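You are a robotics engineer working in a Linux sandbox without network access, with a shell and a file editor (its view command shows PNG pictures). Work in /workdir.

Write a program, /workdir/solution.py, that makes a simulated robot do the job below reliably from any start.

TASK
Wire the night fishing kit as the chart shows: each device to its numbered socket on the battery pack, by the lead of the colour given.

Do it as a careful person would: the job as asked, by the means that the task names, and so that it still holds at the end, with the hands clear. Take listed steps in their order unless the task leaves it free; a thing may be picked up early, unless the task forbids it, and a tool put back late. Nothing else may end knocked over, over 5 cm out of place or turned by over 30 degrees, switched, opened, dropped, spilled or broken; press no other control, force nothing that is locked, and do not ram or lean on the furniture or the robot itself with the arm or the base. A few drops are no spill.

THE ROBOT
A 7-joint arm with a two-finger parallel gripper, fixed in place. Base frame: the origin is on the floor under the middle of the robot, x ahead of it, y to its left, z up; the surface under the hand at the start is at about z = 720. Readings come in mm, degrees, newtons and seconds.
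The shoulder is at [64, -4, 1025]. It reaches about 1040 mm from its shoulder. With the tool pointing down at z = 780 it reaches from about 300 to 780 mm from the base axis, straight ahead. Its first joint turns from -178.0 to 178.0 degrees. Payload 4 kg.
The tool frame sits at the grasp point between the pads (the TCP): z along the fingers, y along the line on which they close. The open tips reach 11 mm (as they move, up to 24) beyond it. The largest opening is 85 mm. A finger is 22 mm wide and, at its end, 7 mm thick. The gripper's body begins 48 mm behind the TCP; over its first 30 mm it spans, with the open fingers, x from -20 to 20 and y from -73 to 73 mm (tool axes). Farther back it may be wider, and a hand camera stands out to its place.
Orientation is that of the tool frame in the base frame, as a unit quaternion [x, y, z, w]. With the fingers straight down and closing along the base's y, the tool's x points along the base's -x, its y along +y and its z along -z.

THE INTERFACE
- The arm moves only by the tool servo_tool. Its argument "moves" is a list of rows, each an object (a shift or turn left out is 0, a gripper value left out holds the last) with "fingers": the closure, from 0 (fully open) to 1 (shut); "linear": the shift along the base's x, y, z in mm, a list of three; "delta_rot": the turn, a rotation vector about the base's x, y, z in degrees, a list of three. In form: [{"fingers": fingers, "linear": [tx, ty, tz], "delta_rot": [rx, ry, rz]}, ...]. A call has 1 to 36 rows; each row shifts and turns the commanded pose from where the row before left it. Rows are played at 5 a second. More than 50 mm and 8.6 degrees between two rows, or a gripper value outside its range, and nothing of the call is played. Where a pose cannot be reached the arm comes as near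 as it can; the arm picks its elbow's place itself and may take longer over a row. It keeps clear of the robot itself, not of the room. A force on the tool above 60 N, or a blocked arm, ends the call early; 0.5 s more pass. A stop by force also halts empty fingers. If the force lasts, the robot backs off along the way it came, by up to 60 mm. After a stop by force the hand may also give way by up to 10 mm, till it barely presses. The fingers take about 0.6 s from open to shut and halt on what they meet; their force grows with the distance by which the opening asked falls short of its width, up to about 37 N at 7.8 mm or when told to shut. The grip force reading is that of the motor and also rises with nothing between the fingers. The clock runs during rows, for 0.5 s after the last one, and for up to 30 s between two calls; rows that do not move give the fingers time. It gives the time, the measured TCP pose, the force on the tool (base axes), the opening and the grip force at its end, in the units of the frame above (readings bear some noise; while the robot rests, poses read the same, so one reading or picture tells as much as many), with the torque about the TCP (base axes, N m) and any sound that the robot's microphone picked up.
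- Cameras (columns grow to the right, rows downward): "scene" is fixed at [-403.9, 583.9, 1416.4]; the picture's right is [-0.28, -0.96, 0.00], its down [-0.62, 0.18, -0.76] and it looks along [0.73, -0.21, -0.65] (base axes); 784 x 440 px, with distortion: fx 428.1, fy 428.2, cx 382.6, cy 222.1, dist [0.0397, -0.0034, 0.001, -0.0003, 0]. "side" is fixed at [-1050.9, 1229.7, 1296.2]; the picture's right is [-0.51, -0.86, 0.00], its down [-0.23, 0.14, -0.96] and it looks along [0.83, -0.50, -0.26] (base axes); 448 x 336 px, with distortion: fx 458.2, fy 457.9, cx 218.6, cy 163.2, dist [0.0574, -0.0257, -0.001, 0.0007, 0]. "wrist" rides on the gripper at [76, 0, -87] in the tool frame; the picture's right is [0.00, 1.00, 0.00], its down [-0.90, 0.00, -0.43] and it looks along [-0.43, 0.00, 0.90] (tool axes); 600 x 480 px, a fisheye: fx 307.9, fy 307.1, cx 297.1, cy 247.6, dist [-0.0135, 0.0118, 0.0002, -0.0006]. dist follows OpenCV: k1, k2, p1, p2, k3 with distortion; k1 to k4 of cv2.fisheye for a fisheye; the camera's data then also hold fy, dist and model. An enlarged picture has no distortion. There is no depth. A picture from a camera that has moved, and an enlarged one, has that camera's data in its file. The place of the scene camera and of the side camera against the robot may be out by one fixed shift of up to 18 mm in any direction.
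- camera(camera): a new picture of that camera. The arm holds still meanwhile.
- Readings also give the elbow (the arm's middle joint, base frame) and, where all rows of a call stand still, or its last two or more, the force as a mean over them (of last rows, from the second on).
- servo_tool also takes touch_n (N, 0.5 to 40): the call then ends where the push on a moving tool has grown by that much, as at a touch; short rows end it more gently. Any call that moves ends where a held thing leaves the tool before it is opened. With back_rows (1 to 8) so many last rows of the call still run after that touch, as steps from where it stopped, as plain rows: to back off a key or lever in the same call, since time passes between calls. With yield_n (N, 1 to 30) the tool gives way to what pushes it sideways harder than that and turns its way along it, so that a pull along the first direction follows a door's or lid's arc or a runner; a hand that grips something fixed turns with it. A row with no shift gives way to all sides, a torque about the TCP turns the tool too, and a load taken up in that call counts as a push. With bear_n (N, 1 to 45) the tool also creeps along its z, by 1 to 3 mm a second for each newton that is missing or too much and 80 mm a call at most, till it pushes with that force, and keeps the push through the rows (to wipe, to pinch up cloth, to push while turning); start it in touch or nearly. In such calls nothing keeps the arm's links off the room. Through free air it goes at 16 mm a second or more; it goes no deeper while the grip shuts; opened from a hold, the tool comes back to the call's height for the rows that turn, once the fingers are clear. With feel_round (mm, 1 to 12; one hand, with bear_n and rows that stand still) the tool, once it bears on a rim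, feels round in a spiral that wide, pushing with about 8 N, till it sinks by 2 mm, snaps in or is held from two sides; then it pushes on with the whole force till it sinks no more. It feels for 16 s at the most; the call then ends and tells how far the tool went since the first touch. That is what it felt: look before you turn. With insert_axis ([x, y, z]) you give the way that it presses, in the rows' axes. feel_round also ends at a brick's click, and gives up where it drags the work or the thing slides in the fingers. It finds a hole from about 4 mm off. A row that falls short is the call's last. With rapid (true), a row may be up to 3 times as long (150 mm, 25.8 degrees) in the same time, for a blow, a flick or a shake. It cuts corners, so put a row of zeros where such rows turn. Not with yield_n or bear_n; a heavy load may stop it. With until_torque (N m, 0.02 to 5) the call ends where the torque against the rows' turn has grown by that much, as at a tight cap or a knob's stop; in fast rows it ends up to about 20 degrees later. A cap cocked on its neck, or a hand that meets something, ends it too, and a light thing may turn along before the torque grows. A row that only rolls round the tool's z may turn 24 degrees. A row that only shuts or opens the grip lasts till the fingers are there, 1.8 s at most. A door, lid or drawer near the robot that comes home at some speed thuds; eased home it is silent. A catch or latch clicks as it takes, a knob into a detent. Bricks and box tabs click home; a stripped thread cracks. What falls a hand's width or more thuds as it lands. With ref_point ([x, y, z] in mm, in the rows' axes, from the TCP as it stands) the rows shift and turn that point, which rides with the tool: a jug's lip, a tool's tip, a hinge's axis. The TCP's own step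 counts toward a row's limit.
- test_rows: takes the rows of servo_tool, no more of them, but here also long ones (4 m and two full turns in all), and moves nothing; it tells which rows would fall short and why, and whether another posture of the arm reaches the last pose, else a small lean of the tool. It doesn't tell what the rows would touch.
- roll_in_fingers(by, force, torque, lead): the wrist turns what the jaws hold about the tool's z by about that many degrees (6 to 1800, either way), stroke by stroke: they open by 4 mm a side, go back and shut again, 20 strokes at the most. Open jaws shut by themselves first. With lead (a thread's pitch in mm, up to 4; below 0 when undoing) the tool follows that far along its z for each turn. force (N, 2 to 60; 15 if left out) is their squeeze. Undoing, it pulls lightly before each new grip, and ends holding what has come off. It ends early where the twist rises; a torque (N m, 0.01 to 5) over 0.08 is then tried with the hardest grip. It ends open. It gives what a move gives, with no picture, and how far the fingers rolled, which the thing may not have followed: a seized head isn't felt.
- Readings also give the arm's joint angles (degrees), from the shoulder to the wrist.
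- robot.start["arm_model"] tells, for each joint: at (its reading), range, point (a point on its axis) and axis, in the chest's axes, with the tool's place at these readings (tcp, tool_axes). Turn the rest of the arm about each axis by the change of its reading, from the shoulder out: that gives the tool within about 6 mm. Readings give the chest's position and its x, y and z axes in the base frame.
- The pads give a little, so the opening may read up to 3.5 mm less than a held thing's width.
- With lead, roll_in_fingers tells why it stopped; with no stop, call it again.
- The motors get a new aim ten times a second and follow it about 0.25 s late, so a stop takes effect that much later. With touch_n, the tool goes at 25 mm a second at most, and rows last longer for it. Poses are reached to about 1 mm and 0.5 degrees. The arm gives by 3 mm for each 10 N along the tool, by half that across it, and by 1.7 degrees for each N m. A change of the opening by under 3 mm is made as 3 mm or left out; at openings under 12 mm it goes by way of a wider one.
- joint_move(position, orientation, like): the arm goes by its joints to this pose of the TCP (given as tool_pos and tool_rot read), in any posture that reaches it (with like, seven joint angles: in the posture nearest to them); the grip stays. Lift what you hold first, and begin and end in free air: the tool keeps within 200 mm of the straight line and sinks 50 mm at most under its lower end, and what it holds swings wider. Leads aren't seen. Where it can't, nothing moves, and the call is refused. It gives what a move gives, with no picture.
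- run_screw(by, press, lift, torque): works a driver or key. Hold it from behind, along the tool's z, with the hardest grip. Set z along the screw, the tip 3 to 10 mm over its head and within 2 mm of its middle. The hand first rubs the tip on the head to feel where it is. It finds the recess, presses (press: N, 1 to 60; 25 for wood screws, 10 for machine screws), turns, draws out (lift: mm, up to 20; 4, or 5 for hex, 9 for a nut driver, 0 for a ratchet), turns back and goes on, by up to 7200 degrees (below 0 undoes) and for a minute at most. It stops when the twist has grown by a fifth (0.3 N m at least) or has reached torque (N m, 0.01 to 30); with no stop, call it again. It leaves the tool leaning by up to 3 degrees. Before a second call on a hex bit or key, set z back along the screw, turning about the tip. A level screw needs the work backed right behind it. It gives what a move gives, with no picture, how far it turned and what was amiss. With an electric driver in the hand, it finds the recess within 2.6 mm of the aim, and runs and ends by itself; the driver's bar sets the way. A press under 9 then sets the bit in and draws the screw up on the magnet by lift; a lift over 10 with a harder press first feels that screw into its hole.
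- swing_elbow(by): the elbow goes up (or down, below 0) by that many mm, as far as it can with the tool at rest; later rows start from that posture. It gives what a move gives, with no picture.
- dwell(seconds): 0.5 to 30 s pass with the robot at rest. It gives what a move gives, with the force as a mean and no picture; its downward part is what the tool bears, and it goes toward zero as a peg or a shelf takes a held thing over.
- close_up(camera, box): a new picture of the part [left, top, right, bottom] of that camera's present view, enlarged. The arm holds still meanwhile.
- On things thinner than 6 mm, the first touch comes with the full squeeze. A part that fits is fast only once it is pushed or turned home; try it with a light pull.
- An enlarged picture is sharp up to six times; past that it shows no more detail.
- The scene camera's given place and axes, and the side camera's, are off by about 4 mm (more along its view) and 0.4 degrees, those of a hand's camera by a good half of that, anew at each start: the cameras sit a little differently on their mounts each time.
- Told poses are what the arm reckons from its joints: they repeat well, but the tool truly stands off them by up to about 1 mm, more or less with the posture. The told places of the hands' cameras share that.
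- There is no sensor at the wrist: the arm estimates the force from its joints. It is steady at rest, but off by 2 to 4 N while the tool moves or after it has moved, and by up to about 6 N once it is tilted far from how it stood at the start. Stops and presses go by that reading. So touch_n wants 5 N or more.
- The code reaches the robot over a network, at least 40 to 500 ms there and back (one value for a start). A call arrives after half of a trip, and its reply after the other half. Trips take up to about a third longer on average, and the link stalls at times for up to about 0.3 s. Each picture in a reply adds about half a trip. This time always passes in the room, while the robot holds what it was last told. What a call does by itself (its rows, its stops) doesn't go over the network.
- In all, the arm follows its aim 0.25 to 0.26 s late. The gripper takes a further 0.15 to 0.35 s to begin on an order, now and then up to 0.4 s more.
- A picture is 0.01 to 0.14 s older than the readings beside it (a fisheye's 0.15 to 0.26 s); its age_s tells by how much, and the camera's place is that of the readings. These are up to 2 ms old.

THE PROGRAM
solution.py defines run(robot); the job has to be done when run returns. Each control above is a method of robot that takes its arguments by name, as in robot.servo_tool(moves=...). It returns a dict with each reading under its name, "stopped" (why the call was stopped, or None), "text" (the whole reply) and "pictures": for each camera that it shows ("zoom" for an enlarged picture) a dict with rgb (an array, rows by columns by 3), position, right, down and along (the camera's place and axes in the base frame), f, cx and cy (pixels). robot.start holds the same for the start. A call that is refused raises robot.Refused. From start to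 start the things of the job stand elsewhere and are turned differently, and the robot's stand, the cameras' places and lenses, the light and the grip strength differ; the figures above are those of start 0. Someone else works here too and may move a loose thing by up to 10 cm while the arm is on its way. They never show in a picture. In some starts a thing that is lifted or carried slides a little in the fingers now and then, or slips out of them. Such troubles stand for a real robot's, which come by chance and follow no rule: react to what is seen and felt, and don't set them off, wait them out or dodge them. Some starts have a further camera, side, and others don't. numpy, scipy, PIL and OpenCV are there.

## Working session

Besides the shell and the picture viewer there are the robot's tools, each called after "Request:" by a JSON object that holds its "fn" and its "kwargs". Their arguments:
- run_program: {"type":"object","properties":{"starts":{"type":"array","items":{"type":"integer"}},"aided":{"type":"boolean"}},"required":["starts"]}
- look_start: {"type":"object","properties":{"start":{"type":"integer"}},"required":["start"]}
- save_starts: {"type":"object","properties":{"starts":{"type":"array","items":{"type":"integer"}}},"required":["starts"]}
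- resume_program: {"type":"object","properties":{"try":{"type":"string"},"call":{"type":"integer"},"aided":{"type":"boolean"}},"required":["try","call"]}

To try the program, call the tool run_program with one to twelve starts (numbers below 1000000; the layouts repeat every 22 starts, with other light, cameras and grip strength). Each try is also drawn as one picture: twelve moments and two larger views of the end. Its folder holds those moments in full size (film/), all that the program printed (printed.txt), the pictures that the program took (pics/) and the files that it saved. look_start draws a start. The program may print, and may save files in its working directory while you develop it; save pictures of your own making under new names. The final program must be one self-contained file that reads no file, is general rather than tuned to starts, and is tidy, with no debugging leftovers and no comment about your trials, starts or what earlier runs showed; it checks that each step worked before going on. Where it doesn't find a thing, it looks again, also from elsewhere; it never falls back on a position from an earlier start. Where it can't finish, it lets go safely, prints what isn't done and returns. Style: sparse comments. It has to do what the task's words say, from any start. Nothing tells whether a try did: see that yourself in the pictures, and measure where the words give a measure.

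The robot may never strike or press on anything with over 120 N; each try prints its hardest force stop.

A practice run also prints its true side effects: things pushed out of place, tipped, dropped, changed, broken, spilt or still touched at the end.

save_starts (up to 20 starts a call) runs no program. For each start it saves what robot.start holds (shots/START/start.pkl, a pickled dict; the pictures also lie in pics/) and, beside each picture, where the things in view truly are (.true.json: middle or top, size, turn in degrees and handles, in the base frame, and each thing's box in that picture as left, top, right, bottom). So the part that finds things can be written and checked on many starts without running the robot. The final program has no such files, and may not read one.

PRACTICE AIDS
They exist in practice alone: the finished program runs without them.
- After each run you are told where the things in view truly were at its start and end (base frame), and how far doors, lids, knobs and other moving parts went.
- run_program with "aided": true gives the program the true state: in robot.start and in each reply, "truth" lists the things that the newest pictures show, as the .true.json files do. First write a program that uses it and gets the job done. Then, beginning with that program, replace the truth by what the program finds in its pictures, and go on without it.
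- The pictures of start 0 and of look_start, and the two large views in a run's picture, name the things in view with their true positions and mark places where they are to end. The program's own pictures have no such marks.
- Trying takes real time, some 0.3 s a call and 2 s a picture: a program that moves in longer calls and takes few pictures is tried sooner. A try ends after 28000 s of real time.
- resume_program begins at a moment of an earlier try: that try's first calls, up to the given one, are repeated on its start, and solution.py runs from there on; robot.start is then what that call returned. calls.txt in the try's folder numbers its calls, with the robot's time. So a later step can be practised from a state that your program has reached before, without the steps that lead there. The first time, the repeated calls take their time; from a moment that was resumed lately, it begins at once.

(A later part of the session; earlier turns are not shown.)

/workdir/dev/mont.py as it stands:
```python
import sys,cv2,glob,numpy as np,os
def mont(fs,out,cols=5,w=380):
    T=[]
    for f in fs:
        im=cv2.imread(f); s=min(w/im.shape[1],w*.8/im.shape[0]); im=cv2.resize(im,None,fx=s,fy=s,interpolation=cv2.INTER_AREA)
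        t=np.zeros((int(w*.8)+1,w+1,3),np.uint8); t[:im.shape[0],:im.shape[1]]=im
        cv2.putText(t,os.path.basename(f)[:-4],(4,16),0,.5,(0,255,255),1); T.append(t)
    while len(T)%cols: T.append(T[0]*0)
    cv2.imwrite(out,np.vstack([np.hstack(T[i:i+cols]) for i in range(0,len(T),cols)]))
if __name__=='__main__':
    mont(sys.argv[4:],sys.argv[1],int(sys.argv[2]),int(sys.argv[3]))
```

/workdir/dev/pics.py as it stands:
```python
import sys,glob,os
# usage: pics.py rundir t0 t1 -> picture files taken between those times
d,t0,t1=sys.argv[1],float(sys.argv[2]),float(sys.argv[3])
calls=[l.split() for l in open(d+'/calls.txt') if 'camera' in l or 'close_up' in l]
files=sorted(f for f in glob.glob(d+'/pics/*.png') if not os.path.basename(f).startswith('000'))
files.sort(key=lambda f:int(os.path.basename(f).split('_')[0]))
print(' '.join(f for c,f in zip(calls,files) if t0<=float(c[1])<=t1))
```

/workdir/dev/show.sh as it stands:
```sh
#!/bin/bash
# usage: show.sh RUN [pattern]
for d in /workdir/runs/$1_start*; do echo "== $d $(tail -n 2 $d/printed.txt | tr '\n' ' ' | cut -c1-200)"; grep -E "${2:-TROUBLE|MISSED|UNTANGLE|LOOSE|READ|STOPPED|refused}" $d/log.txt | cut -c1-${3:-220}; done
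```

Request:
{"fn": "run_program", "kwargs": {"starts": [48,3,6,8,10,12]}}

```text
start 48: the program ran to its end; ended at 784 s after 418 calls; force stops 0; side effects: none; picture: runs/018_start48/film.png
truly, at the start (base frame, mm): blue lead middle [199.0, 405.0, 723.0]; blue plug middle [240.0, 528.0, 726.0], turned -52.0 degrees; blue plug middle [328.0, 414.0, 726.0], turned -52.0 degrees; red lead middle [355.0, 123.0, 723.0]; red plug middle [403.0, 243.0, 727.0], turned -54.0 degrees; red plug middle [484.0, 124.0, 726.0], turned -56.0 degrees; green lead middle [82.0, 586.0, 723.0]; green plug middle [129.0, 706.0, 726.0], turned -55.0 degrees; green plug middle [211.0, 588.0, 726.0], turned -55.0 degrees; white lead middle [362.0, 268.0, 723.0]; white plug middle [393.0, 393.0, 726.0], turned -48.0 degrees; white plug middle [490.0, 287.0, 726.0], turned -48.0 degrees
truly, at the end (base frame, mm): blue lead middle [235.0, 495.0, 747.0]; blue plug middle [209.0, 648.0, 770.0], turned -45.0 degrees; blue plug middle [389.0, 464.0, 770.0], turned -48.0 degrees; red lead middle [297.0, 428.0, 787.0]; red plug middle [288.0, 568.0, 770.0], turned -45.0 degrees; red plug middle [453.0, 402.0, 770.0], turned -46.0 degrees; green lead middle [375.0, 348.0, 750.0]; green plug middle [360.0, 496.0, 770.0], turned -45.0 degrees; green plug middle [524.0, 333.0, 770.0], turned -45.0 degrees; white lead middle [449.0, 283.0, 747.0]; white plug middle [423.0, 434.0, 770.0], turned -45.0 degrees; white plug middle [601.0, 255.0, 770.0], turned -45.0 degrees; scrap tray middle [170.0, 863.0, 732.0], turned -45.0 degrees; brass gear middle [78.0, 955.0, 729.0], turned -45.0 degrees; rusty gear middle [-142.0, 735.0, 729.0], turned -45.0 degrees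; wiring chart middle [613.0, 652.0, 853.0], turned -46.0 degrees
All four leads are plugged in as the chart shows.
t 783.8 {'red': 2, 'green': 0, 'blue': 0, 'white': 0}

start 3: the program ran to its end; ended at 779 s after 353 calls; force stops 0; side effects: none; picture: runs/018_start3/film.png
truly, at the start (base frame, mm): blue lead middle [150.0, 484.0, 724.0]; blue plug middle [188.0, 608.0, 726.0], turned -50.0 degrees; blue plug middle [278.0, 495.0, 727.0], turned -50.0 degrees; red lead middle [417.0, 268.0, 723.0]; red plug middle [378.0, 391.0, 726.0], turned -16.0 degrees; red plug middle [517.0, 350.0, 726.0], turned -16.0 degrees; green lead middle [127.0, 557.0, 724.0]; green plug middle [128.0, 686.0, 726.0], turned -34.0 degrees; green plug middle [247.0, 605.0, 726.0], turned -34.0 degrees; white lead middle [273.0, 451.0, 723.0]; white plug middle [305.0, 576.0, 726.0], turned -48.0 degrees; white plug middle [401.0, 468.0, 726.0], turned -48.0 degrees
truly, at the end (base frame, mm): blue lead middle [205.0, 605.0, 753.0]; blue plug middle [174.0, 754.0, 770.0], turned -45.0 degrees; blue plug middle [355.0, 571.0, 770.0], turned -45.0 degrees; red lead middle [271.0, 526.0, 746.0]; red plug middle [253.0, 674.0, 770.0], turned -45.0 degrees; red plug middle [418.0, 509.0, 770.0], turned -44.0 degrees; green lead middle [356.0, 447.0, 793.0]; green plug middle [325.0, 601.0, 770.0], turned -43.0 degrees; green plug middle [488.0, 439.0, 771.0], turned -46.0 degrees; white lead middle [417.0, 388.0, 742.0]; white plug middle [387.0, 540.0, 770.0], turned -45.0 degrees; white plug middle [566.0, 361.0, 770.0], turned -45.0 degrees; wiring chart middle [582.0, 766.0, 853.0], turned -45.0 degrees
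All four leads are plugged in as the chart shows.
t 778.8 {'red': 2, 'green': 0, 'blue': 0, 'white': 0}

start 6: the program ran to its end; ended at 648 s after 346 calls; force stops 0; side effects: none; picture: runs/018_start6/film.png
truly, at the start (base frame, mm): blue lead middle [137.0, 424.0, 723.0]; blue plug middle [154.0, 552.0, 726.0], turned -41.0 degrees; blue plug middle [262.0, 457.0, 726.0], turned -41.0 degrees; red lead middle [315.0, 271.0, 724.0]; red plug middle [375.0, 390.0, 726.0], turned -59.0 degrees; red plug middle [440.0, 261.0, 726.0], turned -58.0 degrees; green lead middle [6.0, 611.0, 723.0]; green plug middle [26.0, 739.0, 726.0], turned -43.0 degrees; green plug middle [132.0, 641.0, 726.0], turned -43.0 degrees; white lead middle [314.0, 269.0, 723.0]; white plug middle [272.0, 386.0, 726.0], turned -20.0 degrees; white plug middle [417.0, 355.0, 726.0], turned -16.0 degrees
truly, at the end (base frame, mm): blue lead middle [168.0, 566.0, 747.0]; blue plug middle [138.0, 718.0, 770.0], turned -45.0 degrees; blue plug middle [321.0, 536.0, 770.0], turned -45.0 degrees; red lead middle [235.0, 491.0, 747.0]; red plug middle [217.0, 639.0, 770.0], turned -45.0 degrees; red plug middle [383.0, 474.0, 770.0], turned -45.0 degrees; green lead middle [305.0, 419.0, 748.0]; green plug middle [290.0, 567.0, 770.0], turned -45.0 degrees; green plug middle [453.0, 404.0, 770.0], turned -45.0 degrees; white lead middle [379.0, 353.0, 746.0]; white plug middle [352.0, 505.0, 770.0], turned -45.0 degrees; white plug middle [531.0, 326.0, 770.0], turned -45.0 degrees; scrap tray middle [99.0, 933.0, 732.0], turned -45.0 degrees; rusty gear middle [-212.0, 806.0, 729.0], turned -45.0 degrees; brass gear middle [7.0, 1025.0, 729.0], turned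 -45.0 degrees
All four leads are plugged in as the chart shows.
t 647.5 {'red': 0, 'green': 0, 'blue': 2, 'white': 0}

start 8: the program ran to its end; ended at 816 s after 372 calls; force stops 0; side effects: none; picture: runs/018_start8/film.png
truly, at the start (base frame, mm): blue lead middle [379.0, 137.0, 724.0]; blue plug middle [508.0, 130.0, 726.0], turned -127.0 degrees; blue plug middle [421.0, 15.0, 726.0], turned -127.0 degrees; red lead middle [391.0, -216.0, 723.0]; red plug middle [497.0, -142.0, 726.0], turned -89.0 degrees; red plug middle [499.0, -286.0, 726.0], turned -89.0 degrees; green lead middle [361.0, 340.0, 723.0]; green plug middle [490.0, 340.0, 726.0], turned -124.0 degrees; green plug middle [411.0, 220.0, 726.0], turned -124.0 degrees; white lead middle [338.0, 1.0, 723.0]; white plug middle [432.0, 90.0, 726.0], turned -81.0 degrees; white plug middle [456.0, -52.0, 726.0], turned -81.0 degrees
truly, at the end (base frame, mm): blue lead middle [470.0, 230.0, 744.0]; blue plug middle [556.0, 360.0, 770.0], turned -90.0 degrees; blue plug middle [555.0, 102.0, 770.0], turned -91.0 degrees; red lead middle [469.0, 133.0, 745.0]; red plug middle [556.0, 248.0, 770.0], turned -90.0 degrees; red plug middle [556.0, 14.0, 770.0], turned -90.0 degrees; green lead middle [463.0, 30.0, 745.0]; green plug middle [555.0, 146.0, 771.0], turned -90.0 degrees; green plug middle [556.0, -85.0, 770.0], turned -90.0 degrees; white lead middle [466.0, -68.0, 748.0]; white plug middle [556.0, 58.0, 770.0], turned -90.0 degrees; white plug middle [556.0, -195.0, 770.0], turned -91.0 degrees
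All four leads are plugged in as the chart shows.
t 816.3 {'red': 1, 'green': 0, 'blue': 0, 'white': 1}

start 10: the program ran to its end; ended at 730 s after 346 calls; force stops 0; side effects: none; picture: runs/018_start10/film.png
truly, at the start (base frame, mm): blue lead middle [213.0, 390.0, 724.0]; blue plug middle [222.0, 518.0, 726.0], turned -38.0 degrees; blue plug middle [336.0, 430.0, 726.0], turned -38.0 degrees; red lead middle [497.0, 175.0, 723.0]; red plug middle [455.0, 297.0, 726.0], turned -15.0 degrees; red plug middle [594.0, 260.0, 726.0], turned -15.0 degrees; green lead middle [-24.0, 627.0, 723.0]; green plug middle [21.0, 749.0, 726.0], turned -54.0 degrees; green plug middle [105.0, 632.0, 726.0], turned -54.0 degrees; white lead middle [293.0, 388.0, 723.0]; white plug middle [332.0, 511.0, 726.0], turned -52.0 degrees; white plug middle [421.0, 398.0, 726.0], turned -52.0 degrees
truly, at the end (base frame, mm): blue lead middle [203.0, 601.0, 747.0]; blue plug middle [174.0, 754.0, 770.0], turned -45.0 degrees; blue plug middle [356.0, 571.0, 770.0], turned -45.0 degrees; red lead middle [270.0, 525.0, 748.0]; red plug middle [253.0, 674.0, 770.0], turned -45.0 degrees; red plug middle [418.0, 509.0, 770.0], turned -45.0 degrees; green lead middle [341.0, 455.0, 747.0]; green plug middle [325.0, 602.0, 770.0], turned -45.0 degrees; green plug middle [488.0, 439.0, 770.0], turned -45.0 degrees; white lead middle [414.0, 388.0, 747.0]; white plug middle [387.0, 540.0, 770.0], turned -45.0 degrees; white plug middle [566.0, 361.0, 770.0], turned -45.0 degrees; wiring chart middle [587.0, 749.0, 853.0], turned -44.0 degrees
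All four leads are plugged in as the chart shows.
t 730.1 {'red': 2, 'green': 0, 'blue': 0, 'white': 0}

start 12: the program ran to its end; ended at 756 s after 373 calls; force stops 0; side effects: none; picture: runs/018_start12/film.png
truly, at the start (base frame, mm): blue lead middle [182.0, 485.0, 724.0]; blue plug middle [202.0, 612.0, 726.0], turned -43.0 degrees; blue plug middle [307.0, 514.0, 726.0], turned -43.0 degrees; red lead middle [377.0, 296.0, 723.0]; red plug middle [419.0, 418.0, 726.0], turned -53.0 degrees; red plug middle [506.0, 303.0, 726.0], turned -53.0 degrees; green lead middle [-10.0, 558.0, 723.0]; green plug middle [18.0, 684.0, 726.0], turned -47.0 degrees; green plug middle [117.0, 579.0, 726.0], turned -47.0 degrees; white lead middle [273.0, 435.0, 723.0]; white plug middle [272.0, 563.0, 726.0], turned -34.0 degrees; white plug middle [392.0, 484.0, 726.0], turned -33.0 degrees
truly, at the end (base frame, mm): blue lead middle [206.0, 601.0, 743.0]; blue plug middle [174.0, 754.0, 770.0], turned -45.0 degrees; blue plug middle [356.0, 571.0, 770.0], turned -45.0 degrees; red lead middle [274.0, 530.0, 743.0]; red plug middle [253.0, 674.0, 770.0], turned -45.0 degrees; red plug middle [418.0, 509.0, 770.0], turned -45.0 degrees; green lead middle [340.0, 454.0, 748.0]; green plug middle [325.0, 602.0, 770.0], turned -45.0 degrees; green plug middle [488.0, 439.0, 770.0], turned -45.0 degrees; white lead middle [413.0, 386.0, 752.0]; white plug middle [387.0, 540.0, 771.0], turned -44.0 degrees; white plug middle [566.0, 361.0, 770.0], turned -45.0 degrees; wiring chart middle [577.0, 755.0, 853.0], turned -45.0 degrees
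All four leads are plugged in as the chart shows.
t 755.6 {'red': 0, 'green': 0, 'blue': 0, 'white': 3}
```

```bash
cd /workdir; bash dev/show.sh 018 'TROUBLE|MISSED|UNTANGLE|LOOSE|READ|STOPPED|CAUGHT|FELL|MOVE' 150
```

```text
== /workdir/runs/018_start10 All four leads are plugged in as the chart shows. t 730.1 {'red': 2, 'green': 0, 'blue': 0, 'white': 0} 
MOVE white [  6.9 -72.9 726.5] -> [ 24.5  -0.  771.2]
MOVE blue [  67.2 -127.9  726.5] -> [-19.6  -0.  771.2]
MOVE white [149.7 -89.2 726.5] -> [277.5  -0.  771.6]
MOVE blue [ -77.7 -146.2  726.5] -> [-277.5    0.   770.9]
MOVE green [-238.8 -148.3  726.5] -> [167.6   0.  771.3]
MOVE green [-120.6 -188.4  726.5] -> [-63.5   0.  771.1]
MOVE red [ 245.9 -137.7  726.5] -> [-165.5    0.   771. ]
MOVE red [ 128.2 -166.7  726.5] -> [ 68.5   0.  771.3]
TROUBLE the plug is hemmed in
UNTANGLE red [  91.9 -172.8  744.6] 101.65 -> [  10.3 -210.7  744.6]
MOVE red [  48.  -203.5  726.5] -> [ 68.5   0.  771.3]
  MISSED
== /workdir/runs/018_start12 All four leads are plugged in as the chart shows. t 755.6 {'red': 0, 'green': 0, 'blue': 0, 'white': 3} 
MOVE blue [-13.1 -88.  726.5] -> [-19.6   0.  771.1]
MOVE white [ 69.2 -49.2 726.5] -> [277.6  -0.  771. ]
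MOVE green [-193.6 -176.9  726.5] -> [167.3   0.  771. ]
MOVE red [133.1 -78.  726.5] -> [-165.7    0.   771.3]
MOVE blue [-155.7  -90.8  726.5] -> [-277.6    0.   771.5]
MOVE red [ 137.8 -119.2  726.5] -> [ 68.2  -0.  771.1]
MOVE white [  34.8 -139.2  726.5] -> [ 24.3   0.  771.1]
TROUBLE the plug is not as it looked from above
MOVE green [ -94.4 -215.1  726.5] -> [-63.6  -0.  771.2]
UNTANGLE white [ 101.1 -190.4  744.6] 61.13 -> [ 103.7 -220.3  744.6]
UNTANGLE white [  76.1 -178.4  744.6] 57.42 -> [ 104.7 -219.4  744.6]
MOVE white [  62.5 -195.3  726.5] -> [ 24.3   0.  771.1]
== /workdir/runs/018_start3 All four leads are plugged in as the chart shows. t 778.8 {'red': 2, 'green': 0, 'blue': 0, 'white': 0} 
MOVE blue [ -18.9 -123.   726.5] -> [-19.2   0.  771.2]
MOVE white [ 87.6 -53.  726.5] -> [277.7  -0.  771.5]
MOVE green [-118.2  -65.6  726.5] -> [167.8  -0.  771. ]
MOVE blue [-159.5 -102.   726.5] -> [-277.7    0.   769.9]
MOVE green [-119.  -183.   726.5] -> [-63.1   0.  770.7]
MOVE white [ -9.1 -57.3 726.5] -> [ 24.9   0.  770.6]
UNTANGLE red [ 149.8 -167.9  744.6] 25.12 -> [ 100.3 -217.4  744.6]
MOVE red [  79.1 -173.5  726.5] -> [-165.3   -0.   770.6]
UNTANGLE red [ -10.3 -162.6  744.6] 87.16 -> [-174.4 -206.7  744.6]
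MOVE red [ -23.6 -143.8  726.5] -> [ 68.9  -0.  771.2]
== /workdir/runs/018_start48 All four leads are plugged in as the chart shows. t 783.8 {'red': 2, 'green': 0, 'blue': 0, 'white': 0} 
MOVE white [ 32.1 -63.4 726.5] -> [ 24.5  -0.  770.4]
MOVE blue [-27.5 -95.1 726.5] -> [-19.7  -0.  770.5]
MOVE white [176.7 -71.4 726.5] -> [277.8  -0.  770.8]
MOVE green [-233.5  -54.2  726.5] -> [167.8   0.  770.5]
MOVE blue [-166.4  -74.   726.5] -> [-277.8    0.   770.9]
MOVE green [-129.5 -178.   726.5] -> [-63.8  -0.  770.3]
MOVE red [ 288.4 -190.6  726.5] -> [ 68.6   0.  770.7]
UNTANGLE red [ 150.1 -163.7  744.6] -30.44 -> [  86.6 -227.4  744.6]
MOVE red [ 129.9 -177.8  726.5] -> [-166.     0.   770.6]
UNTANGLE red [-224.   -84.8  744.6] -17.66 -> [-103.6 -204.8  744.6]
  STOPPED stopped in row 9: the force on the tool changed by as much as was asked; the commanded pose now lies on the row's line, as far along as the 
MOVE blue [-198.2 -139.8  726.5] -> [-277.8    0.   770.9]
MOVE red [-112.  -204.3  726.5] -> [-166.     0.   770.6]
== /workdir/runs/018_start6 All four leads are plugged in as the chart shows. t 647.5 {'red': 0, 'green': 0, 'blue': 2, 'white': 0} 
MOVE blue [  -5.2 -111.3  726.5] -> [-19.9  -0.  771. ]
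MOVE white [175.1 -74.  726.5] -> [277.6  -0.  770.9]
MOVE red [121.2 -79.1 726.5] -> [-165.9   -0.   771. ]
MOVE white [  41.6 -144.5  726.5] -> [ 23.9  -0.  770.8]
MOVE red [ 143.9 -159.7  726.5] -> [ 68.   -0.  770.9]
MOVE green [-227.5  -73.1  726.5] -> [167.2  -0.  770.7]
MOVE green [-127.2 -189.5  726.5] -> [-63.8  -0.  770.8]
MOVE blue [-147.6 -116.5  726.5] -> [-277.6   -0.   771.3]
TROUBLE the plug is hemmed in
UNTANGLE blue [-122.8 -157.9  744.6] 27.12 -> [-158.2 -193.3  744.6]
MOVE blue [-183.1 -150.4  726.5] -> [-277.6   -0.   771.3]
== /workdir/runs/018_start8 All four leads are plugged in as the chart shows. t 816.3 {'red': 1, 'green': 0, 'blue': 0, 'white': 1} 
MOVE blue [  68.4 -148.   726.5] -> [-19.6   0.  770.9]
MOVE white [ 134.4 -114.   726.5] -> [277.6   0.  770.3]
MOVE green [-137.  -159.5  726.5] -> [167.4   0.  770.4]
  MISSED
MOVE blue [-47.8 -60.2 726.5] -> [-277.6    0.   770.9]
  FELL SHORT [-0.  -0.5  1. ] 0.25 [4.5, 44.8, -26.1, 109.1, -127.9, -34.4, -98.9] []
MOVE green [-118.8 -154.3  726.5] -> [-63.5   0.  770.9]
MOVE red [224.7 -72.5 726.5] -> [-165.6    0.   770.9]
UNTANGLE white [  87.3 -181.1  744.6] 65.63 -> [  92.5 -210.7  744.6]
UNTANGLE red [ -20.5 -169.1  744.6] 79.77 -> [-187.9 -199.   744.6]
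MOVE white [ -41.  -154.9  726.5] -> [ 24.4   0.  770.7]
MOVE red [ -99.  -147.   726.5] -> [ 68.4  -0.  770.8]
```

```bash
cd /workdir; awk '/MOVE red \[ 129.9/{f=1} f' runs/018_start48/log.txt | grep -v "pic\|seated" | cut -c1-220 | head -32
```

```text
MOVE red [ 129.9 -177.8  726.5] -> [-166.     0.   770.6]
  seen [ 129.7 -177.6  726.9] yaw -73.33 pitch -3.39 q 1.0
  grip [-6.6  0.  20.2] tilt 9.99 w 25 cost 0 True
  down [ 0.2 -0.4 -0.1] [1.0, 1.9, 0.1]
  shut 13.3 30.8 [1.1, 1.9, 0.2]
  hold [ 0.9 -0.   0.1] pitch -0.72 q 0.76
  hold [0.6 0.  0.1] pitch -0.37 q 0.94
  hold [ 0.1 -0.  -0.3] pitch -0.28 q 0.94
  PUSH ['touch_n'] [-4.7  0.  -1.1] tilt 10.86 [0.7, 1.3, -4.3] ['t: 590.3', 'stopped in row 10: the force on the tool changed b']
  PUSH ['touch_n'] [ 1.5 -0.1 -1. ] tilt 10.37 [-0.7, -2.5, -0.9] ['t: 594.0', 'heard: snap', 'stopped in row 15: the force on the tool changed b']
SURVEY t 607.8 {'g': 'XX', 'b': 'XX', 'w': 'XX', 'r': 'X-'} ['r(-212,-130,-151,q0.89)']
UNTANGLE red [-224.   -84.8  744.6] -17.66 -> [-103.6 -204.8  744.6]
  down [-0.4  0.5  0.1] [-0.7, 1.2, -0.4]
  shut 2.3
  STOPPED stopped in row 9: the force on the tool changed by as much as was asked; the commanded pose now lies on the row's line, as far along as the tool got short by [ -1.5 -68.3  -3.8] force [1.3, 5.3, 0.0]
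SURVEY t 647.4 {'g': 'XX', 'b': 'X-', 'w': 'XX', 'r': 'X-'} ['b(-198,-140,29,q1.00)', 'r(-111,-205,-8,q0.76)']
MOVE blue [-198.2 -139.8  726.5] -> [-277.8    0.   770.9]
  seen [-199.4 -138.8  726.4] yaw 28.76 pitch -1.66 q 1.0
  grip [-6.6 -0.  20.2] tilt 9.99 w 25 cost 0 True
  down [-0.3  0.7  0.3] [0.6, 1.6, -0.7]
  shut 12.7 31.0 [0.7, 1.8, -0.7]
  hold [ 0.3 -0.   0. ] pitch -0.21 q 0.94
  hold [ 0.4  0.  -0.4] pitch -0.73 q 1.0
  hold [-0.2 -0.   0.1] pitch 0.63 q 0.77
  PUSH ['touch_n'] [-4.  -0.1 -2.1] tilt 10.12 [0.3, 1.2, -2.2] ['t: 687.8', 'stopped in row 12: the force on the tool changed b']
  PUSH ['touch_n'] [ 1.3  0.  -1.4] tilt 8.66 [0.4, -0.2, -1.1] ['t: 691.3', 'heard: snap', 'stopped in row 15: the force on the tool changed b']
SURVEY t 705.0 {'g': 'XX', 'b': 'XX', 'w': 'XX', 'r': 'X-'} ['r(-112,-204,-8,q0.89)']
MOVE red [-112.  -204.3  726.5] -> [-166.     0.   770.6]
  seen [-112.  -201.2  728.8] yaw -8.12 pitch 2.93 q 1.0
  grip [-6.6  0.  20.2] tilt 10.01 w 25 cost 0 True
  down [ 0.4 -0.1 -0.4] [0.7, 0.9, 0.3]
  shut 13.3 30.9 [0.7, 1.0, 0.5]
```

```bash
cd /workdir; F=$(python3 dev/pics.py runs/018_start48 570 608); echo $F; python3 dev/mont.py v/m.png 3 600 $F; awk '$1>585 && $1<609' runs/018_start48/joints.txt | cut -c1-200
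```

```text
runs/018_start48/pics/343_zoom.png runs/018_start48/pics/346_zoom.png runs/018_start48/pics/356_wrist.png runs/018_start48/pics/358_wrist.png runs/018_start48/pics/360_wrist.png
586.4 [272. 551. 790.] 45 11 [49.6, 54.8, -40.4, 85.2, -127.8, -49.7, -64.0] [286.9, 256.0, 1271.0] [2.1, 1.5, -1.2]
587.8 [273. 552. 790.] 45 11 [49.5, 55.0, -40.5, 84.7, -127.9, -50.0, -63.6] [286.9, 256.1, 1269.1] [1.1, 1.8, -0.1]
590.3 [280. 560. 790.] 45 11 [49.6, 56.0, -40.6, 82.6, -128.1, -51.0, -62.2] [290.2, 259.2, 1264.0] [0.7, 1.3, -4.3]
594.0 [285. 564. 790.] 45 10 [49.6, 56.9, -40.9, 80.4, -128.7, -52.6, -60.5] [292.0, 261.9, 1258.2] [-0.7, -2.5, -0.9]
595.8 [285. 565. 792.] 45 11 [49.6, 56.3, -40.6, 81.4, -128.1, -51.3, -61.5] [291.1, 259.9, 1262.0] [2.5, 0.5, -0.7]
597.6 [279. 559. 834.] 45 11 [48.6, 52.3, -43.1, 81.4, -130.9, -55.3, -59.8] [284.1, 242.9, 1285.0] [2.2, -1.0, -2.5]
599.3 [279. 558. 955.] 45 11 [47.3, 44.8, -48.6, 72.2, -138.0, -69.8, -52.1] [265.0, 210.0, 1326.9] [1.5, 1.4, -1.6]
601.5 [279. 559. 955.] 45 11 [47.3, 44.8, -48.6, 72.1, -138.0, -69.9, -52.1] [265.0, 210.0, 1326.9] [1.4, 1.3, -1.4]
603.3 [218. 539. 956.] 45 -8 [52.2, 52.4, -50.7, 56.9, -147.9, -90.3, -47.8] [268.0, 255.9, 1286.0] [0.6, 1.2, -1.0]
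605.6 [382. 376. 954.] 45 -8 [22.6, 45.6, -54.0, 73.8, -147.8, -84.8, -29.8] [336.8, 107.2, 1323.0] [0.0, 1.9, -0.4]
607.8 [543. 213. 955.] 45 -8 [2.1, 49.0, -52.9, 66.0, -143.2, -89.3, -4.7] [374.0, 3.1, 1305.0] [-0.8, 1.2, -2.0]
```

View /workdir/v/m.png

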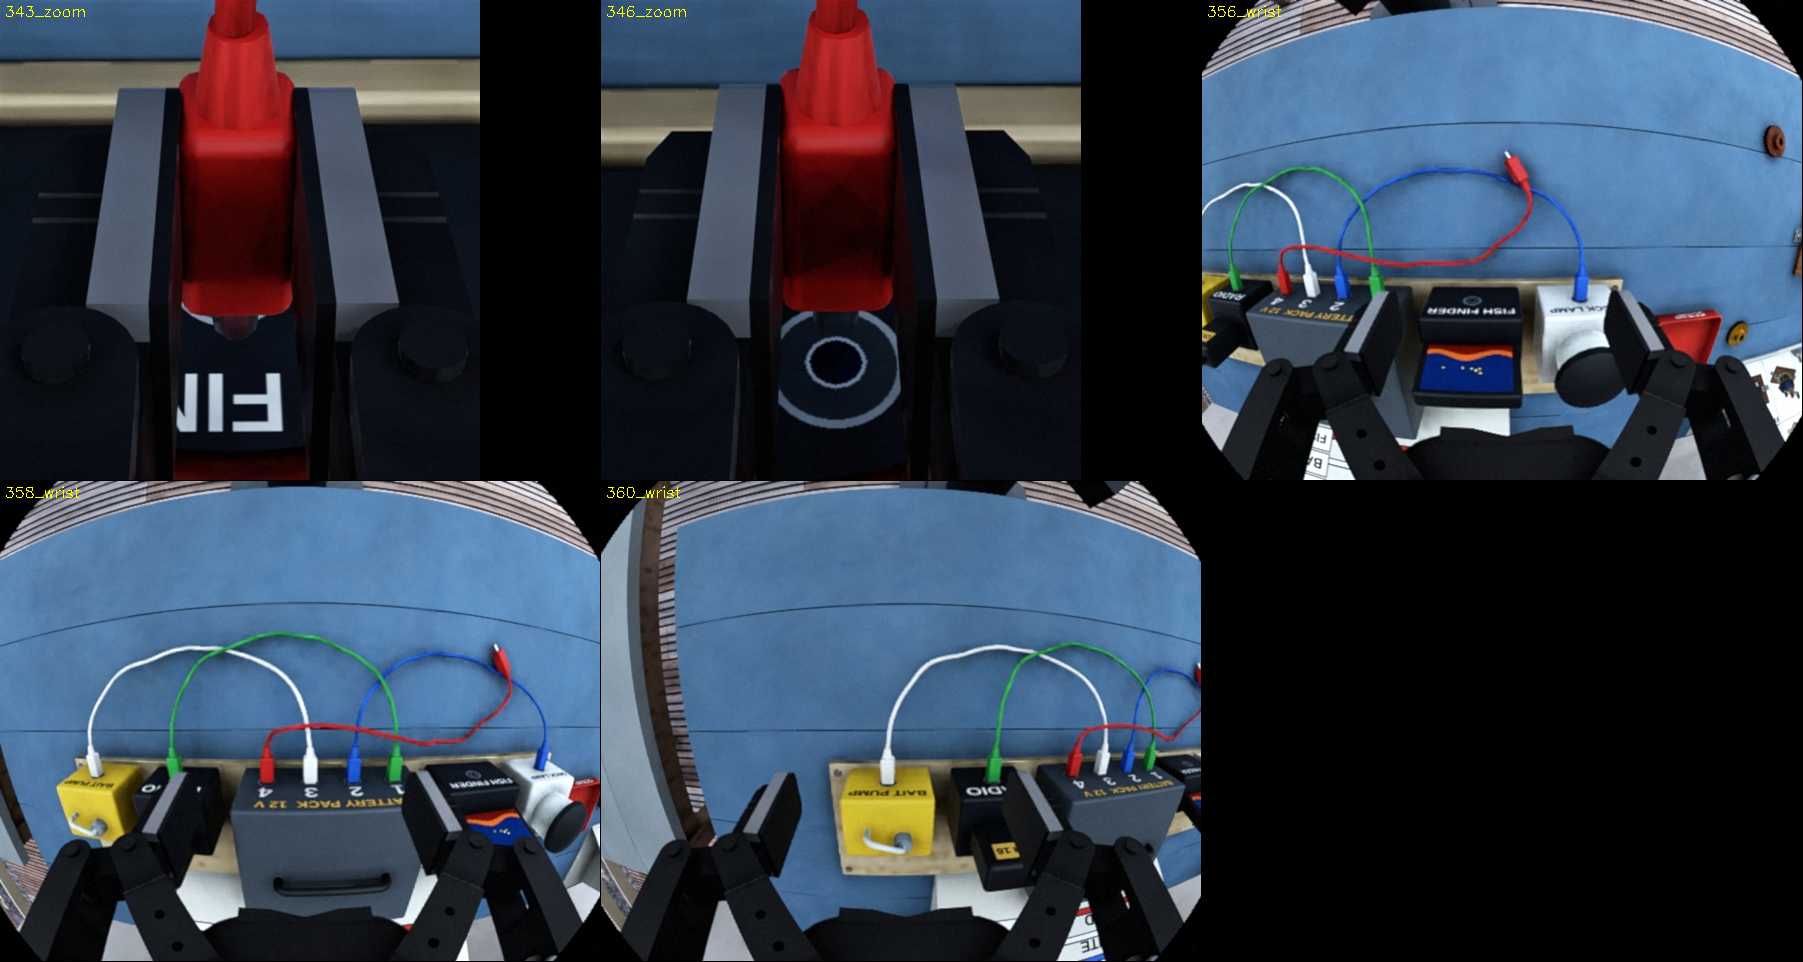

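```bash
cd /workdir; awk '$2>583 && $2<604' runs/018_start48/calls.txt | cut -c1-150; cat > solution.py <<'EOF'
import numpy as np, cv2
from scipy.spatial.transform import Rotation
def run(robot):
    k=[0]
    def shot(r):
        p=r["tool_pos"]; print(k[0], p, r["width"], r["ft_force"])
        for cam in ("scene","wrist"):
            pic=robot.camera(camera=cam)["pictures"][cam]
            if cam=="scene":
                A=np.array([pic["right"],pic["down"],pic["along"]]); v=A@(np.array([285,530,790])-pic["position"]); x,y=v[:2]/v[2]*pic["f"]+[pic["cx"],pic["cy"]]
                pic=robot.close_up(camera="scene",box=[int(x-70),int(y-60),int(x+70),int(y+60)])["pictures"]["zoom"]
            cv2.imwrite(f"s{k[0]}_{cam}.png",np.asarray(pic["rgb"])[:,:,::-1])
        k[0]+=1
    z={"linear":[0,0,0]}
    r=robot.start; shot(r)
    r=robot.servo_tool(moves=[{"fingers":1-25/85}]+[z]*3); shot(r)
    up=Rotation.from_quat(r["tool_rot"]).apply([0,0,-15]).tolist()
    r=robot.servo_tool(moves=[{"linear":up}]*3+[z]*2); shot(r)
    r=robot.servo_tool(moves=[{"linear":[0,0,30]}]*2+[z]*2); shot(r)
EOF
```

```text
300 584.2 s servo_tool
301 586.4 s servo_tool
302 586.4 s close_up
303 587.8 s servo_tool
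304 590.3 s servo_tool
305 594.0 s servo_tool
306 595.8 s servo_tool
307 597.6 s servo_tool
308 599.3 s servo_tool
309 601.5 s servo_tool
310 603.3 s servo_tool
311 603.3 s camera
```

Request:
{"fn": "resume_program", "kwargs": {"try": "018_start48", "call": 305}}

```text
start 48: the program ran to its end; ended at 600 s after 15 calls; force stops 0; side effects: kit red lead is still touched; picture: runs/019_start48/film.png
truly, at the start (base frame, mm): blue lead middle [199.0, 405.0, 723.0]; blue plug middle [240.0, 528.0, 726.0], turned -52.0 degrees; blue plug middle [328.0, 414.0, 726.0], turned -52.0 degrees; red lead middle [355.0, 123.0, 723.0]; red plug middle [403.0, 243.0, 727.0], turned -54.0 degrees; red plug middle [484.0, 124.0, 726.0], turned -56.0 degrees; green lead middle [82.0, 586.0, 723.0]; green plug middle [129.0, 706.0, 726.0], turned -55.0 degrees; green plug middle [211.0, 588.0, 726.0], turned -55.0 degrees; white lead middle [362.0, 268.0, 723.0]; white plug middle [393.0, 393.0, 726.0], turned -48.0 degrees; white plug middle [490.0, 287.0, 726.0], turned -48.0 degrees
truly, at the end (base frame, mm): blue lead middle [239.0, 495.0, 746.0]; blue plug middle [209.0, 648.0, 770.0], turned -45.0 degrees; blue plug middle [391.0, 465.0, 770.0], turned -45.0 degrees; red lead middle [332.0, 503.0, 829.0]; red plug middle [287.0, 568.0, 776.0], turned 52.0 degrees; red plug middle [451.0, 405.0, 771.0], turned -56.0 degrees; green lead middle [376.0, 349.0, 746.0]; green plug middle [360.0, 496.0, 770.0], turned -45.0 degrees; green plug middle [524.0, 333.0, 770.0], turned -45.0 degrees; white lead middle [449.0, 283.0, 746.0]; white plug middle [423.0, 434.0, 770.0], turned -45.0 degrees; white plug middle [601.0, 255.0, 770.0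], turned -45.0 degrees; wiring chart middle [613.0, 652.0, 853.0], turned -46.0 degrees; scrap tray middle [170.0, 863.0, 732.0], turned -45.0 degrees
0 [284.7, 564.1, 789.8] 12.7 [-0.7, -2.5, -0.9]
1 [285.0, 564.7, 791.6] 24.7 [1.3, 0.7, -1.1]
2 [279.2, 558.7, 834.3] 24.4 [1.8, -1.3, -2.7]
3 [279.3, 555.4, 889.9] 24.4 [2.6, -3.0, -7.4]
```

```bash
cd /workdir; R=runs/019_start48; python3 dev/mont.py v/m.png 4 480 $R/s?_scene.png $R/s?_wrist.png
```

```text
(no output)
```

View /workdir/v/m.png

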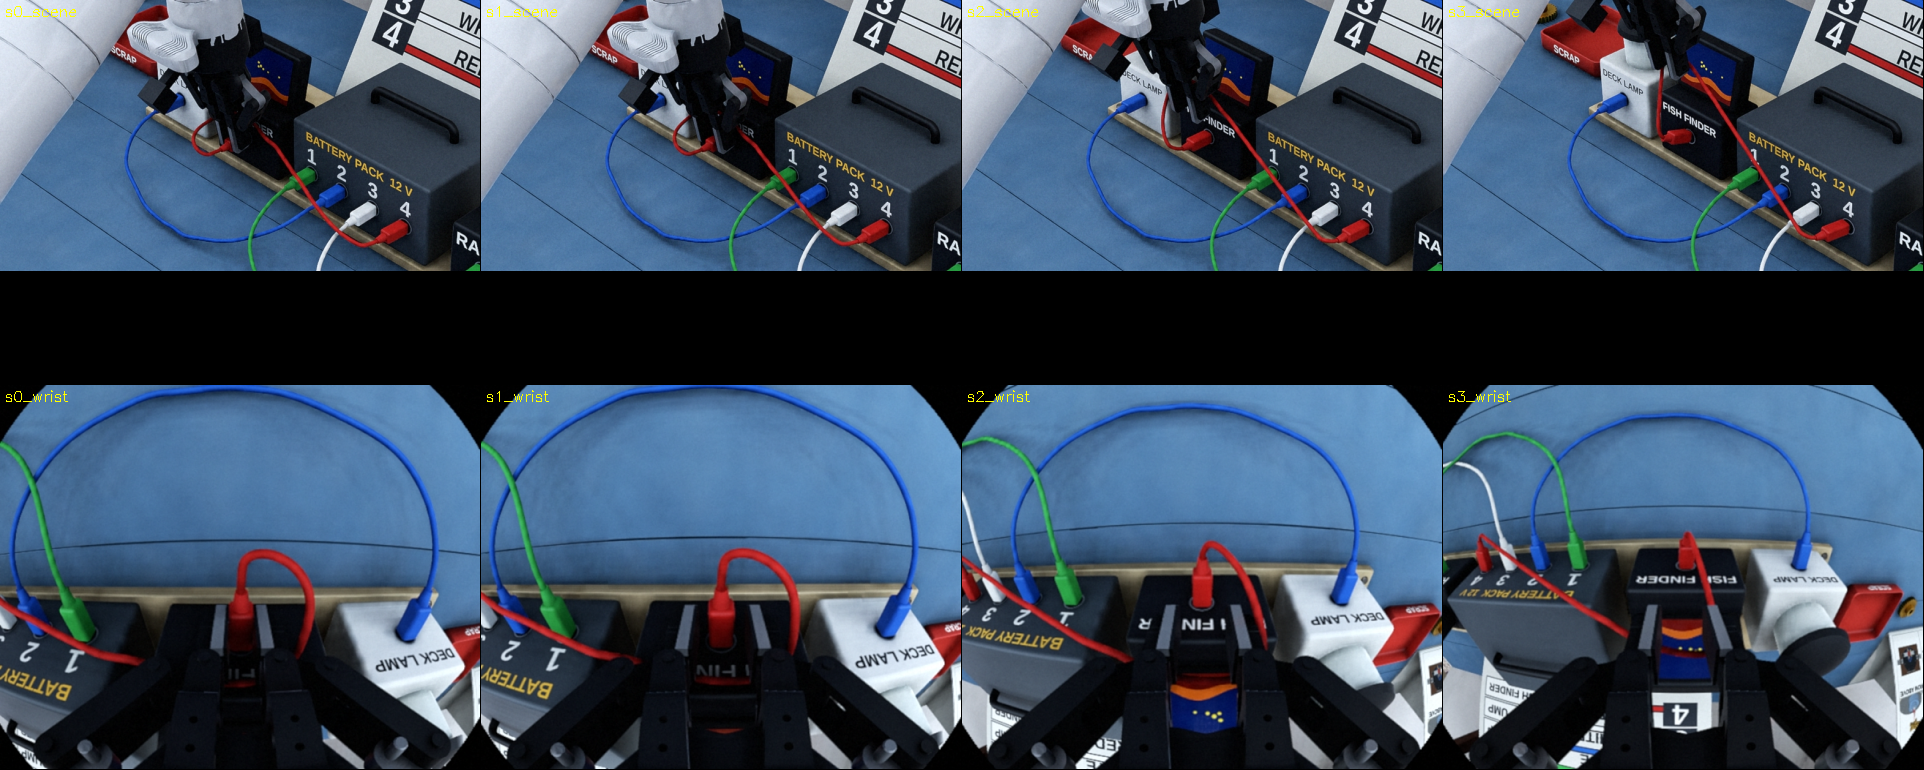

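```bash
cd /workdir; for s in 10 8; do grep -v "pic\|seated" runs/018_start$s/log.txt | grep -B9 -A4 MISSED | cut -c1-230; echo; done; grep -h "PUSH" runs/018_*/log.txt | awk '{print $2,$3,$4,$5,$6}' | grep -v "\[ *[0-2]\.[0-9] " | head -70 | paste - - - 
```

```text
  grip [-6.6  0.  20.2] tilt 9.99 w 25 cost 0 True
  down [-0.1  0.  -0.5] [-1.0, -0.6, 0.0]
  shut 12.7 37.7 [-0.4, 0.1, 0.7]
  hold [1.1 0.  0.1] pitch -0.12 q 0.97
  hold [ 0.1  0.  -0.3] pitch -0.29 q 1.0
  hold [0.3 0.  0. ] pitch -0.18 q 0.97
  PUSH ['touch_n'] [-6.9 -0.3 -1.6] tilt 9.89 [0.4, 2.1, -5.7] ['t: 654.8', 'stopped in row 9: the force on the tool changed by']
  PUSH ['bear_n', 'feel_round', 'insert_axis'] [-2.4 -0.8 -3.6] tilt 14.26 [-0.2, -1.5, 0.9] ['t: 661.8', 'the tool went since the first touch: [2.4, -0.6, -', 'stopped in row 8: it sank and bears again, or is h']
  PUSH ['touch_n'] [-2.  -0.9 -3.4] tilt 13.6 [-1.1, -0.2, 1.8] ['t: 664.5', 'stopped in row 10: the force on the tool changed b']
  MISSED
  hold [-0.5  0.   0.1] pitch 0.79 q 0.95
  PUSH ['touch_n'] [-7.1 -0.4 -1.7] tilt 9.26 [0.6, -0.7, -1.4] ['t: 672.0', 'stopped in row 8: the force on the tool changed by']
  PUSH ['bear_n', 'feel_round', 'insert_axis'] [-1.9 -0.6 -1.7] tilt 9.24 [-5.9, -3.4, 2.1] ['t: 689.5', 'the tool went since the first touch: [2.6, 1.9, -0']
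  PUSH ['touch_n'] [ 2.3 -0.5 -0.9] tilt 7.36 [-1.3, -4.0, 1.1] ['t: 692.8', 'heard: snap', 'stopped in row 12: the force on the tool changed b']

  grip [-6.6  0.  20.2] tilt 9.98 w 25 cost 0 True
  down [ 0.4 -0.1  0.1] [0.6, -0.2, -0.2]
  shut 12.9 34.9 [0.6, -0.2, -0.2]
  hold [0.6 0.  0. ] pitch -0.46 q 0.78
  hold [-0.2  0.   0. ] pitch 0.35 q 0.99
  hold [0.  0.  0.1] pitch 0.18 q 0.98
  PUSH ['touch_n'] [-8.2 -0.5 -0.6] tilt 9.64 [-0.7, 0.6, -0.3] ['t: 259.4', 'stopped in row 8: the force on the tool changed by']
  PUSH ['bear_n', 'feel_round', 'insert_axis'] [-2.9 -0.   2.1] tilt 1.03 [-1.8, 1.0, -0.7] ['t: 269.2', 'the tool went since the first touch: [6.1, -0.5, 3', 'stopped in row 8: it sank and bears again, or is h']
  PUSH ['touch_n'] [-3.  -0.   2.6] tilt -0.68 [-0.9, 0.6, -0.3] ['t: 272.3', 'stopped in row 11: the force on the tool changed b']
  MISSED
  hold [0.1 0.  0. ] pitch 0.04 q 0.98
  PUSH ['touch_n'] [-4.4  0.1 -1.2] tilt 9.87 [0.7, 0.3, -0.6] ['t: 283.2', 'stopped in row 11: the force on the tool changed b']
  PUSH ['touch_n'] [ 1.4  0.1 -0.6] tilt 8.15 [-0.1, -0.1, 0.1] ['t: 287.1', 'heard: snap', 'stopped in row 16: the force on the tool changed b']
SURVEY t 302.3 {'g': '-X', 'b': 'X-', 'w': '-X', 'r': '--'} ['g(-123,-155,63,q0.98)', 'b(-48,-60,-31,q0.99)', 'w(3,-132,62,q0.95)', 'r(225,-72,1,q1.00)', 'r(369,-69,-1,q0.96)']

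['touch_n'] [-3.9 -0.5 -1.4] tilt	['touch_n'] [-7. -0.5 -1.4] tilt	['bear_n', 'feel_round', 'insert_axis'] [-2.5 -0.3
['touch_n'] [-6.5 -0.6 -2. ]	['bear_n', 'feel_round', 'insert_axis'] [-1.9 -0.3	['touch_n'] [-5.3 -0.7 -1.4] tilt
['touch_n'] [-4.7 -0.2 -0.9] tilt	['touch_n'] [-6.4 -0.4 -1.3] tilt	['touch_n'] [-5.2 -0.3 -0.9] tilt
['touch_n'] [-6.9 -0.3 -1.6] tilt	['bear_n', 'feel_round', 'insert_axis'] [-2.4 -0.8	['touch_n'] [-2. -0.9 -3.4] tilt
['touch_n'] [-7.1 -0.4 -1.7] tilt	['bear_n', 'feel_round', 'insert_axis'] [-1.9 -0.6	['touch_n'] [-7.2 -1. 0.2] tilt
['bear_n', 'feel_round', 'insert_axis'] [-1.9 0.2	['touch_n'] [-7.7 0.5 -1.7] tilt	['bear_n', 'feel_round', 'insert_axis'] [-2.3 0.5
['touch_n'] [-3.5 0.1 -1. ]	['touch_n'] [-7. 0.3 -1.2] tilt	['bear_n', 'feel_round', 'insert_axis'] [-1.6 0.1
['touch_n'] [-2.9 0.1 -1.8] tilt	['touch_n'] [-6.7 0.2 -1.5] tilt	['bear_n', 'feel_round', 'insert_axis'] [-2.7 0.4
['touch_n'] [-3.2 0.5 -1.4] tilt	['touch_n'] [-7.6 0.4 -1.2] tilt	['bear_n', 'feel_round', 'insert_axis'] [-3. 0.2
['touch_n'] [-8.2 0.8 -1.6] tilt	['bear_n', 'feel_round', 'insert_axis'] [-3.3 1.2	['touch_n'] [-3.7 0.8 -2. ]
['touch_n'] [-7.2 0.7 -1. ]	['bear_n', 'feel_round', 'insert_axis'] [-3.3 0.8	['touch_n'] [-4.7 0.5 -0.8] tilt
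['touch_n'] [-8.2 0.8 -0.9] tilt	['bear_n', 'feel_round', 'insert_axis'] [-3.3 1.4	['touch_n'] [-5.6 1.3 -0.3] tilt
['touch_n'] [-4.7 0.6 -1.2] tilt	['touch_n'] [ 1. 0.9 -0.6]	['touch_n'] [-7.9 0.7 -1.6] tilt
['bear_n', 'feel_round', 'insert_axis'] [-2.6 0.4	['touch_n'] [-5.9 0.2 -1.1] tilt	['touch_n'] [-4. 0.1 -1. ]
['touch_n'] [-7.9 -0.1 -0.7] tilt	['bear_n', 'feel_round', 'insert_axis'] [-3.2 0.6	['touch_n'] [-5.7 0.4 -1.1] tilt
['touch_n'] [-5.4 -0.1 -1.2] tilt	['touch_n'] [-4.3 0.1 -0.9] tilt	['touch_n'] [-7.6 0.4 -1.4] tilt
['bear_n', 'feel_round', 'insert_axis'] [-2.4 0.	['touch_n'] [-4.7 0. -1.1] tilt	['touch_n'] [-4. -0.1 -2.1] tilt
['touch_n'] [-3.9 0. -1.3] tilt	['touch_n'] [-3.9 0. -1.3] tilt	['touch_n'] [-4.7 0.2 -1.1] tilt
['touch_n'] [-4.7 -0. -1. ]	['touch_n'] [-7. -0.2 -1.3] tilt	['bear_n', 'feel_round', 'insert_axis'] [-2.7 -0.3
['touch_n'] [ 3.1 -0.3 -1.8]	['touch_n'] [-4.1 -0.2 -1.2] tilt	['touch_n'] [-4. -0.1 -0.9] tilt
['touch_n'] [-7.3 -0.1 -0.9] tilt	['bear_n', 'feel_round', 'insert_axis'] [-2.7 0.1	['touch_n'] [-7.1 0.2 -1.6] tilt
['bear_n', 'feel_round', 'insert_axis'] [-2.4 0.2	['touch_n'] [-7.4 -0. -1.4] tilt	['bear_n', 'feel_round', 'insert_axis'] [-2.5 0.1
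['touch_n'] [-7.7 0. -1.3] tilt	['bear_n', 'feel_round', 'insert_axis'] [-2.8 -0.	['touch_n'] [-8.2 -0.5 -0.6] tilt
['bear_n', 'feel_round', 'insert_axis'] [-2.9 -0.		
```

```bash
cd /workdir/dev; python3 t16.py 018_start12,018_start3,018_start8,018_start10,018_start6,018_start48
```

```text
(no output)
```

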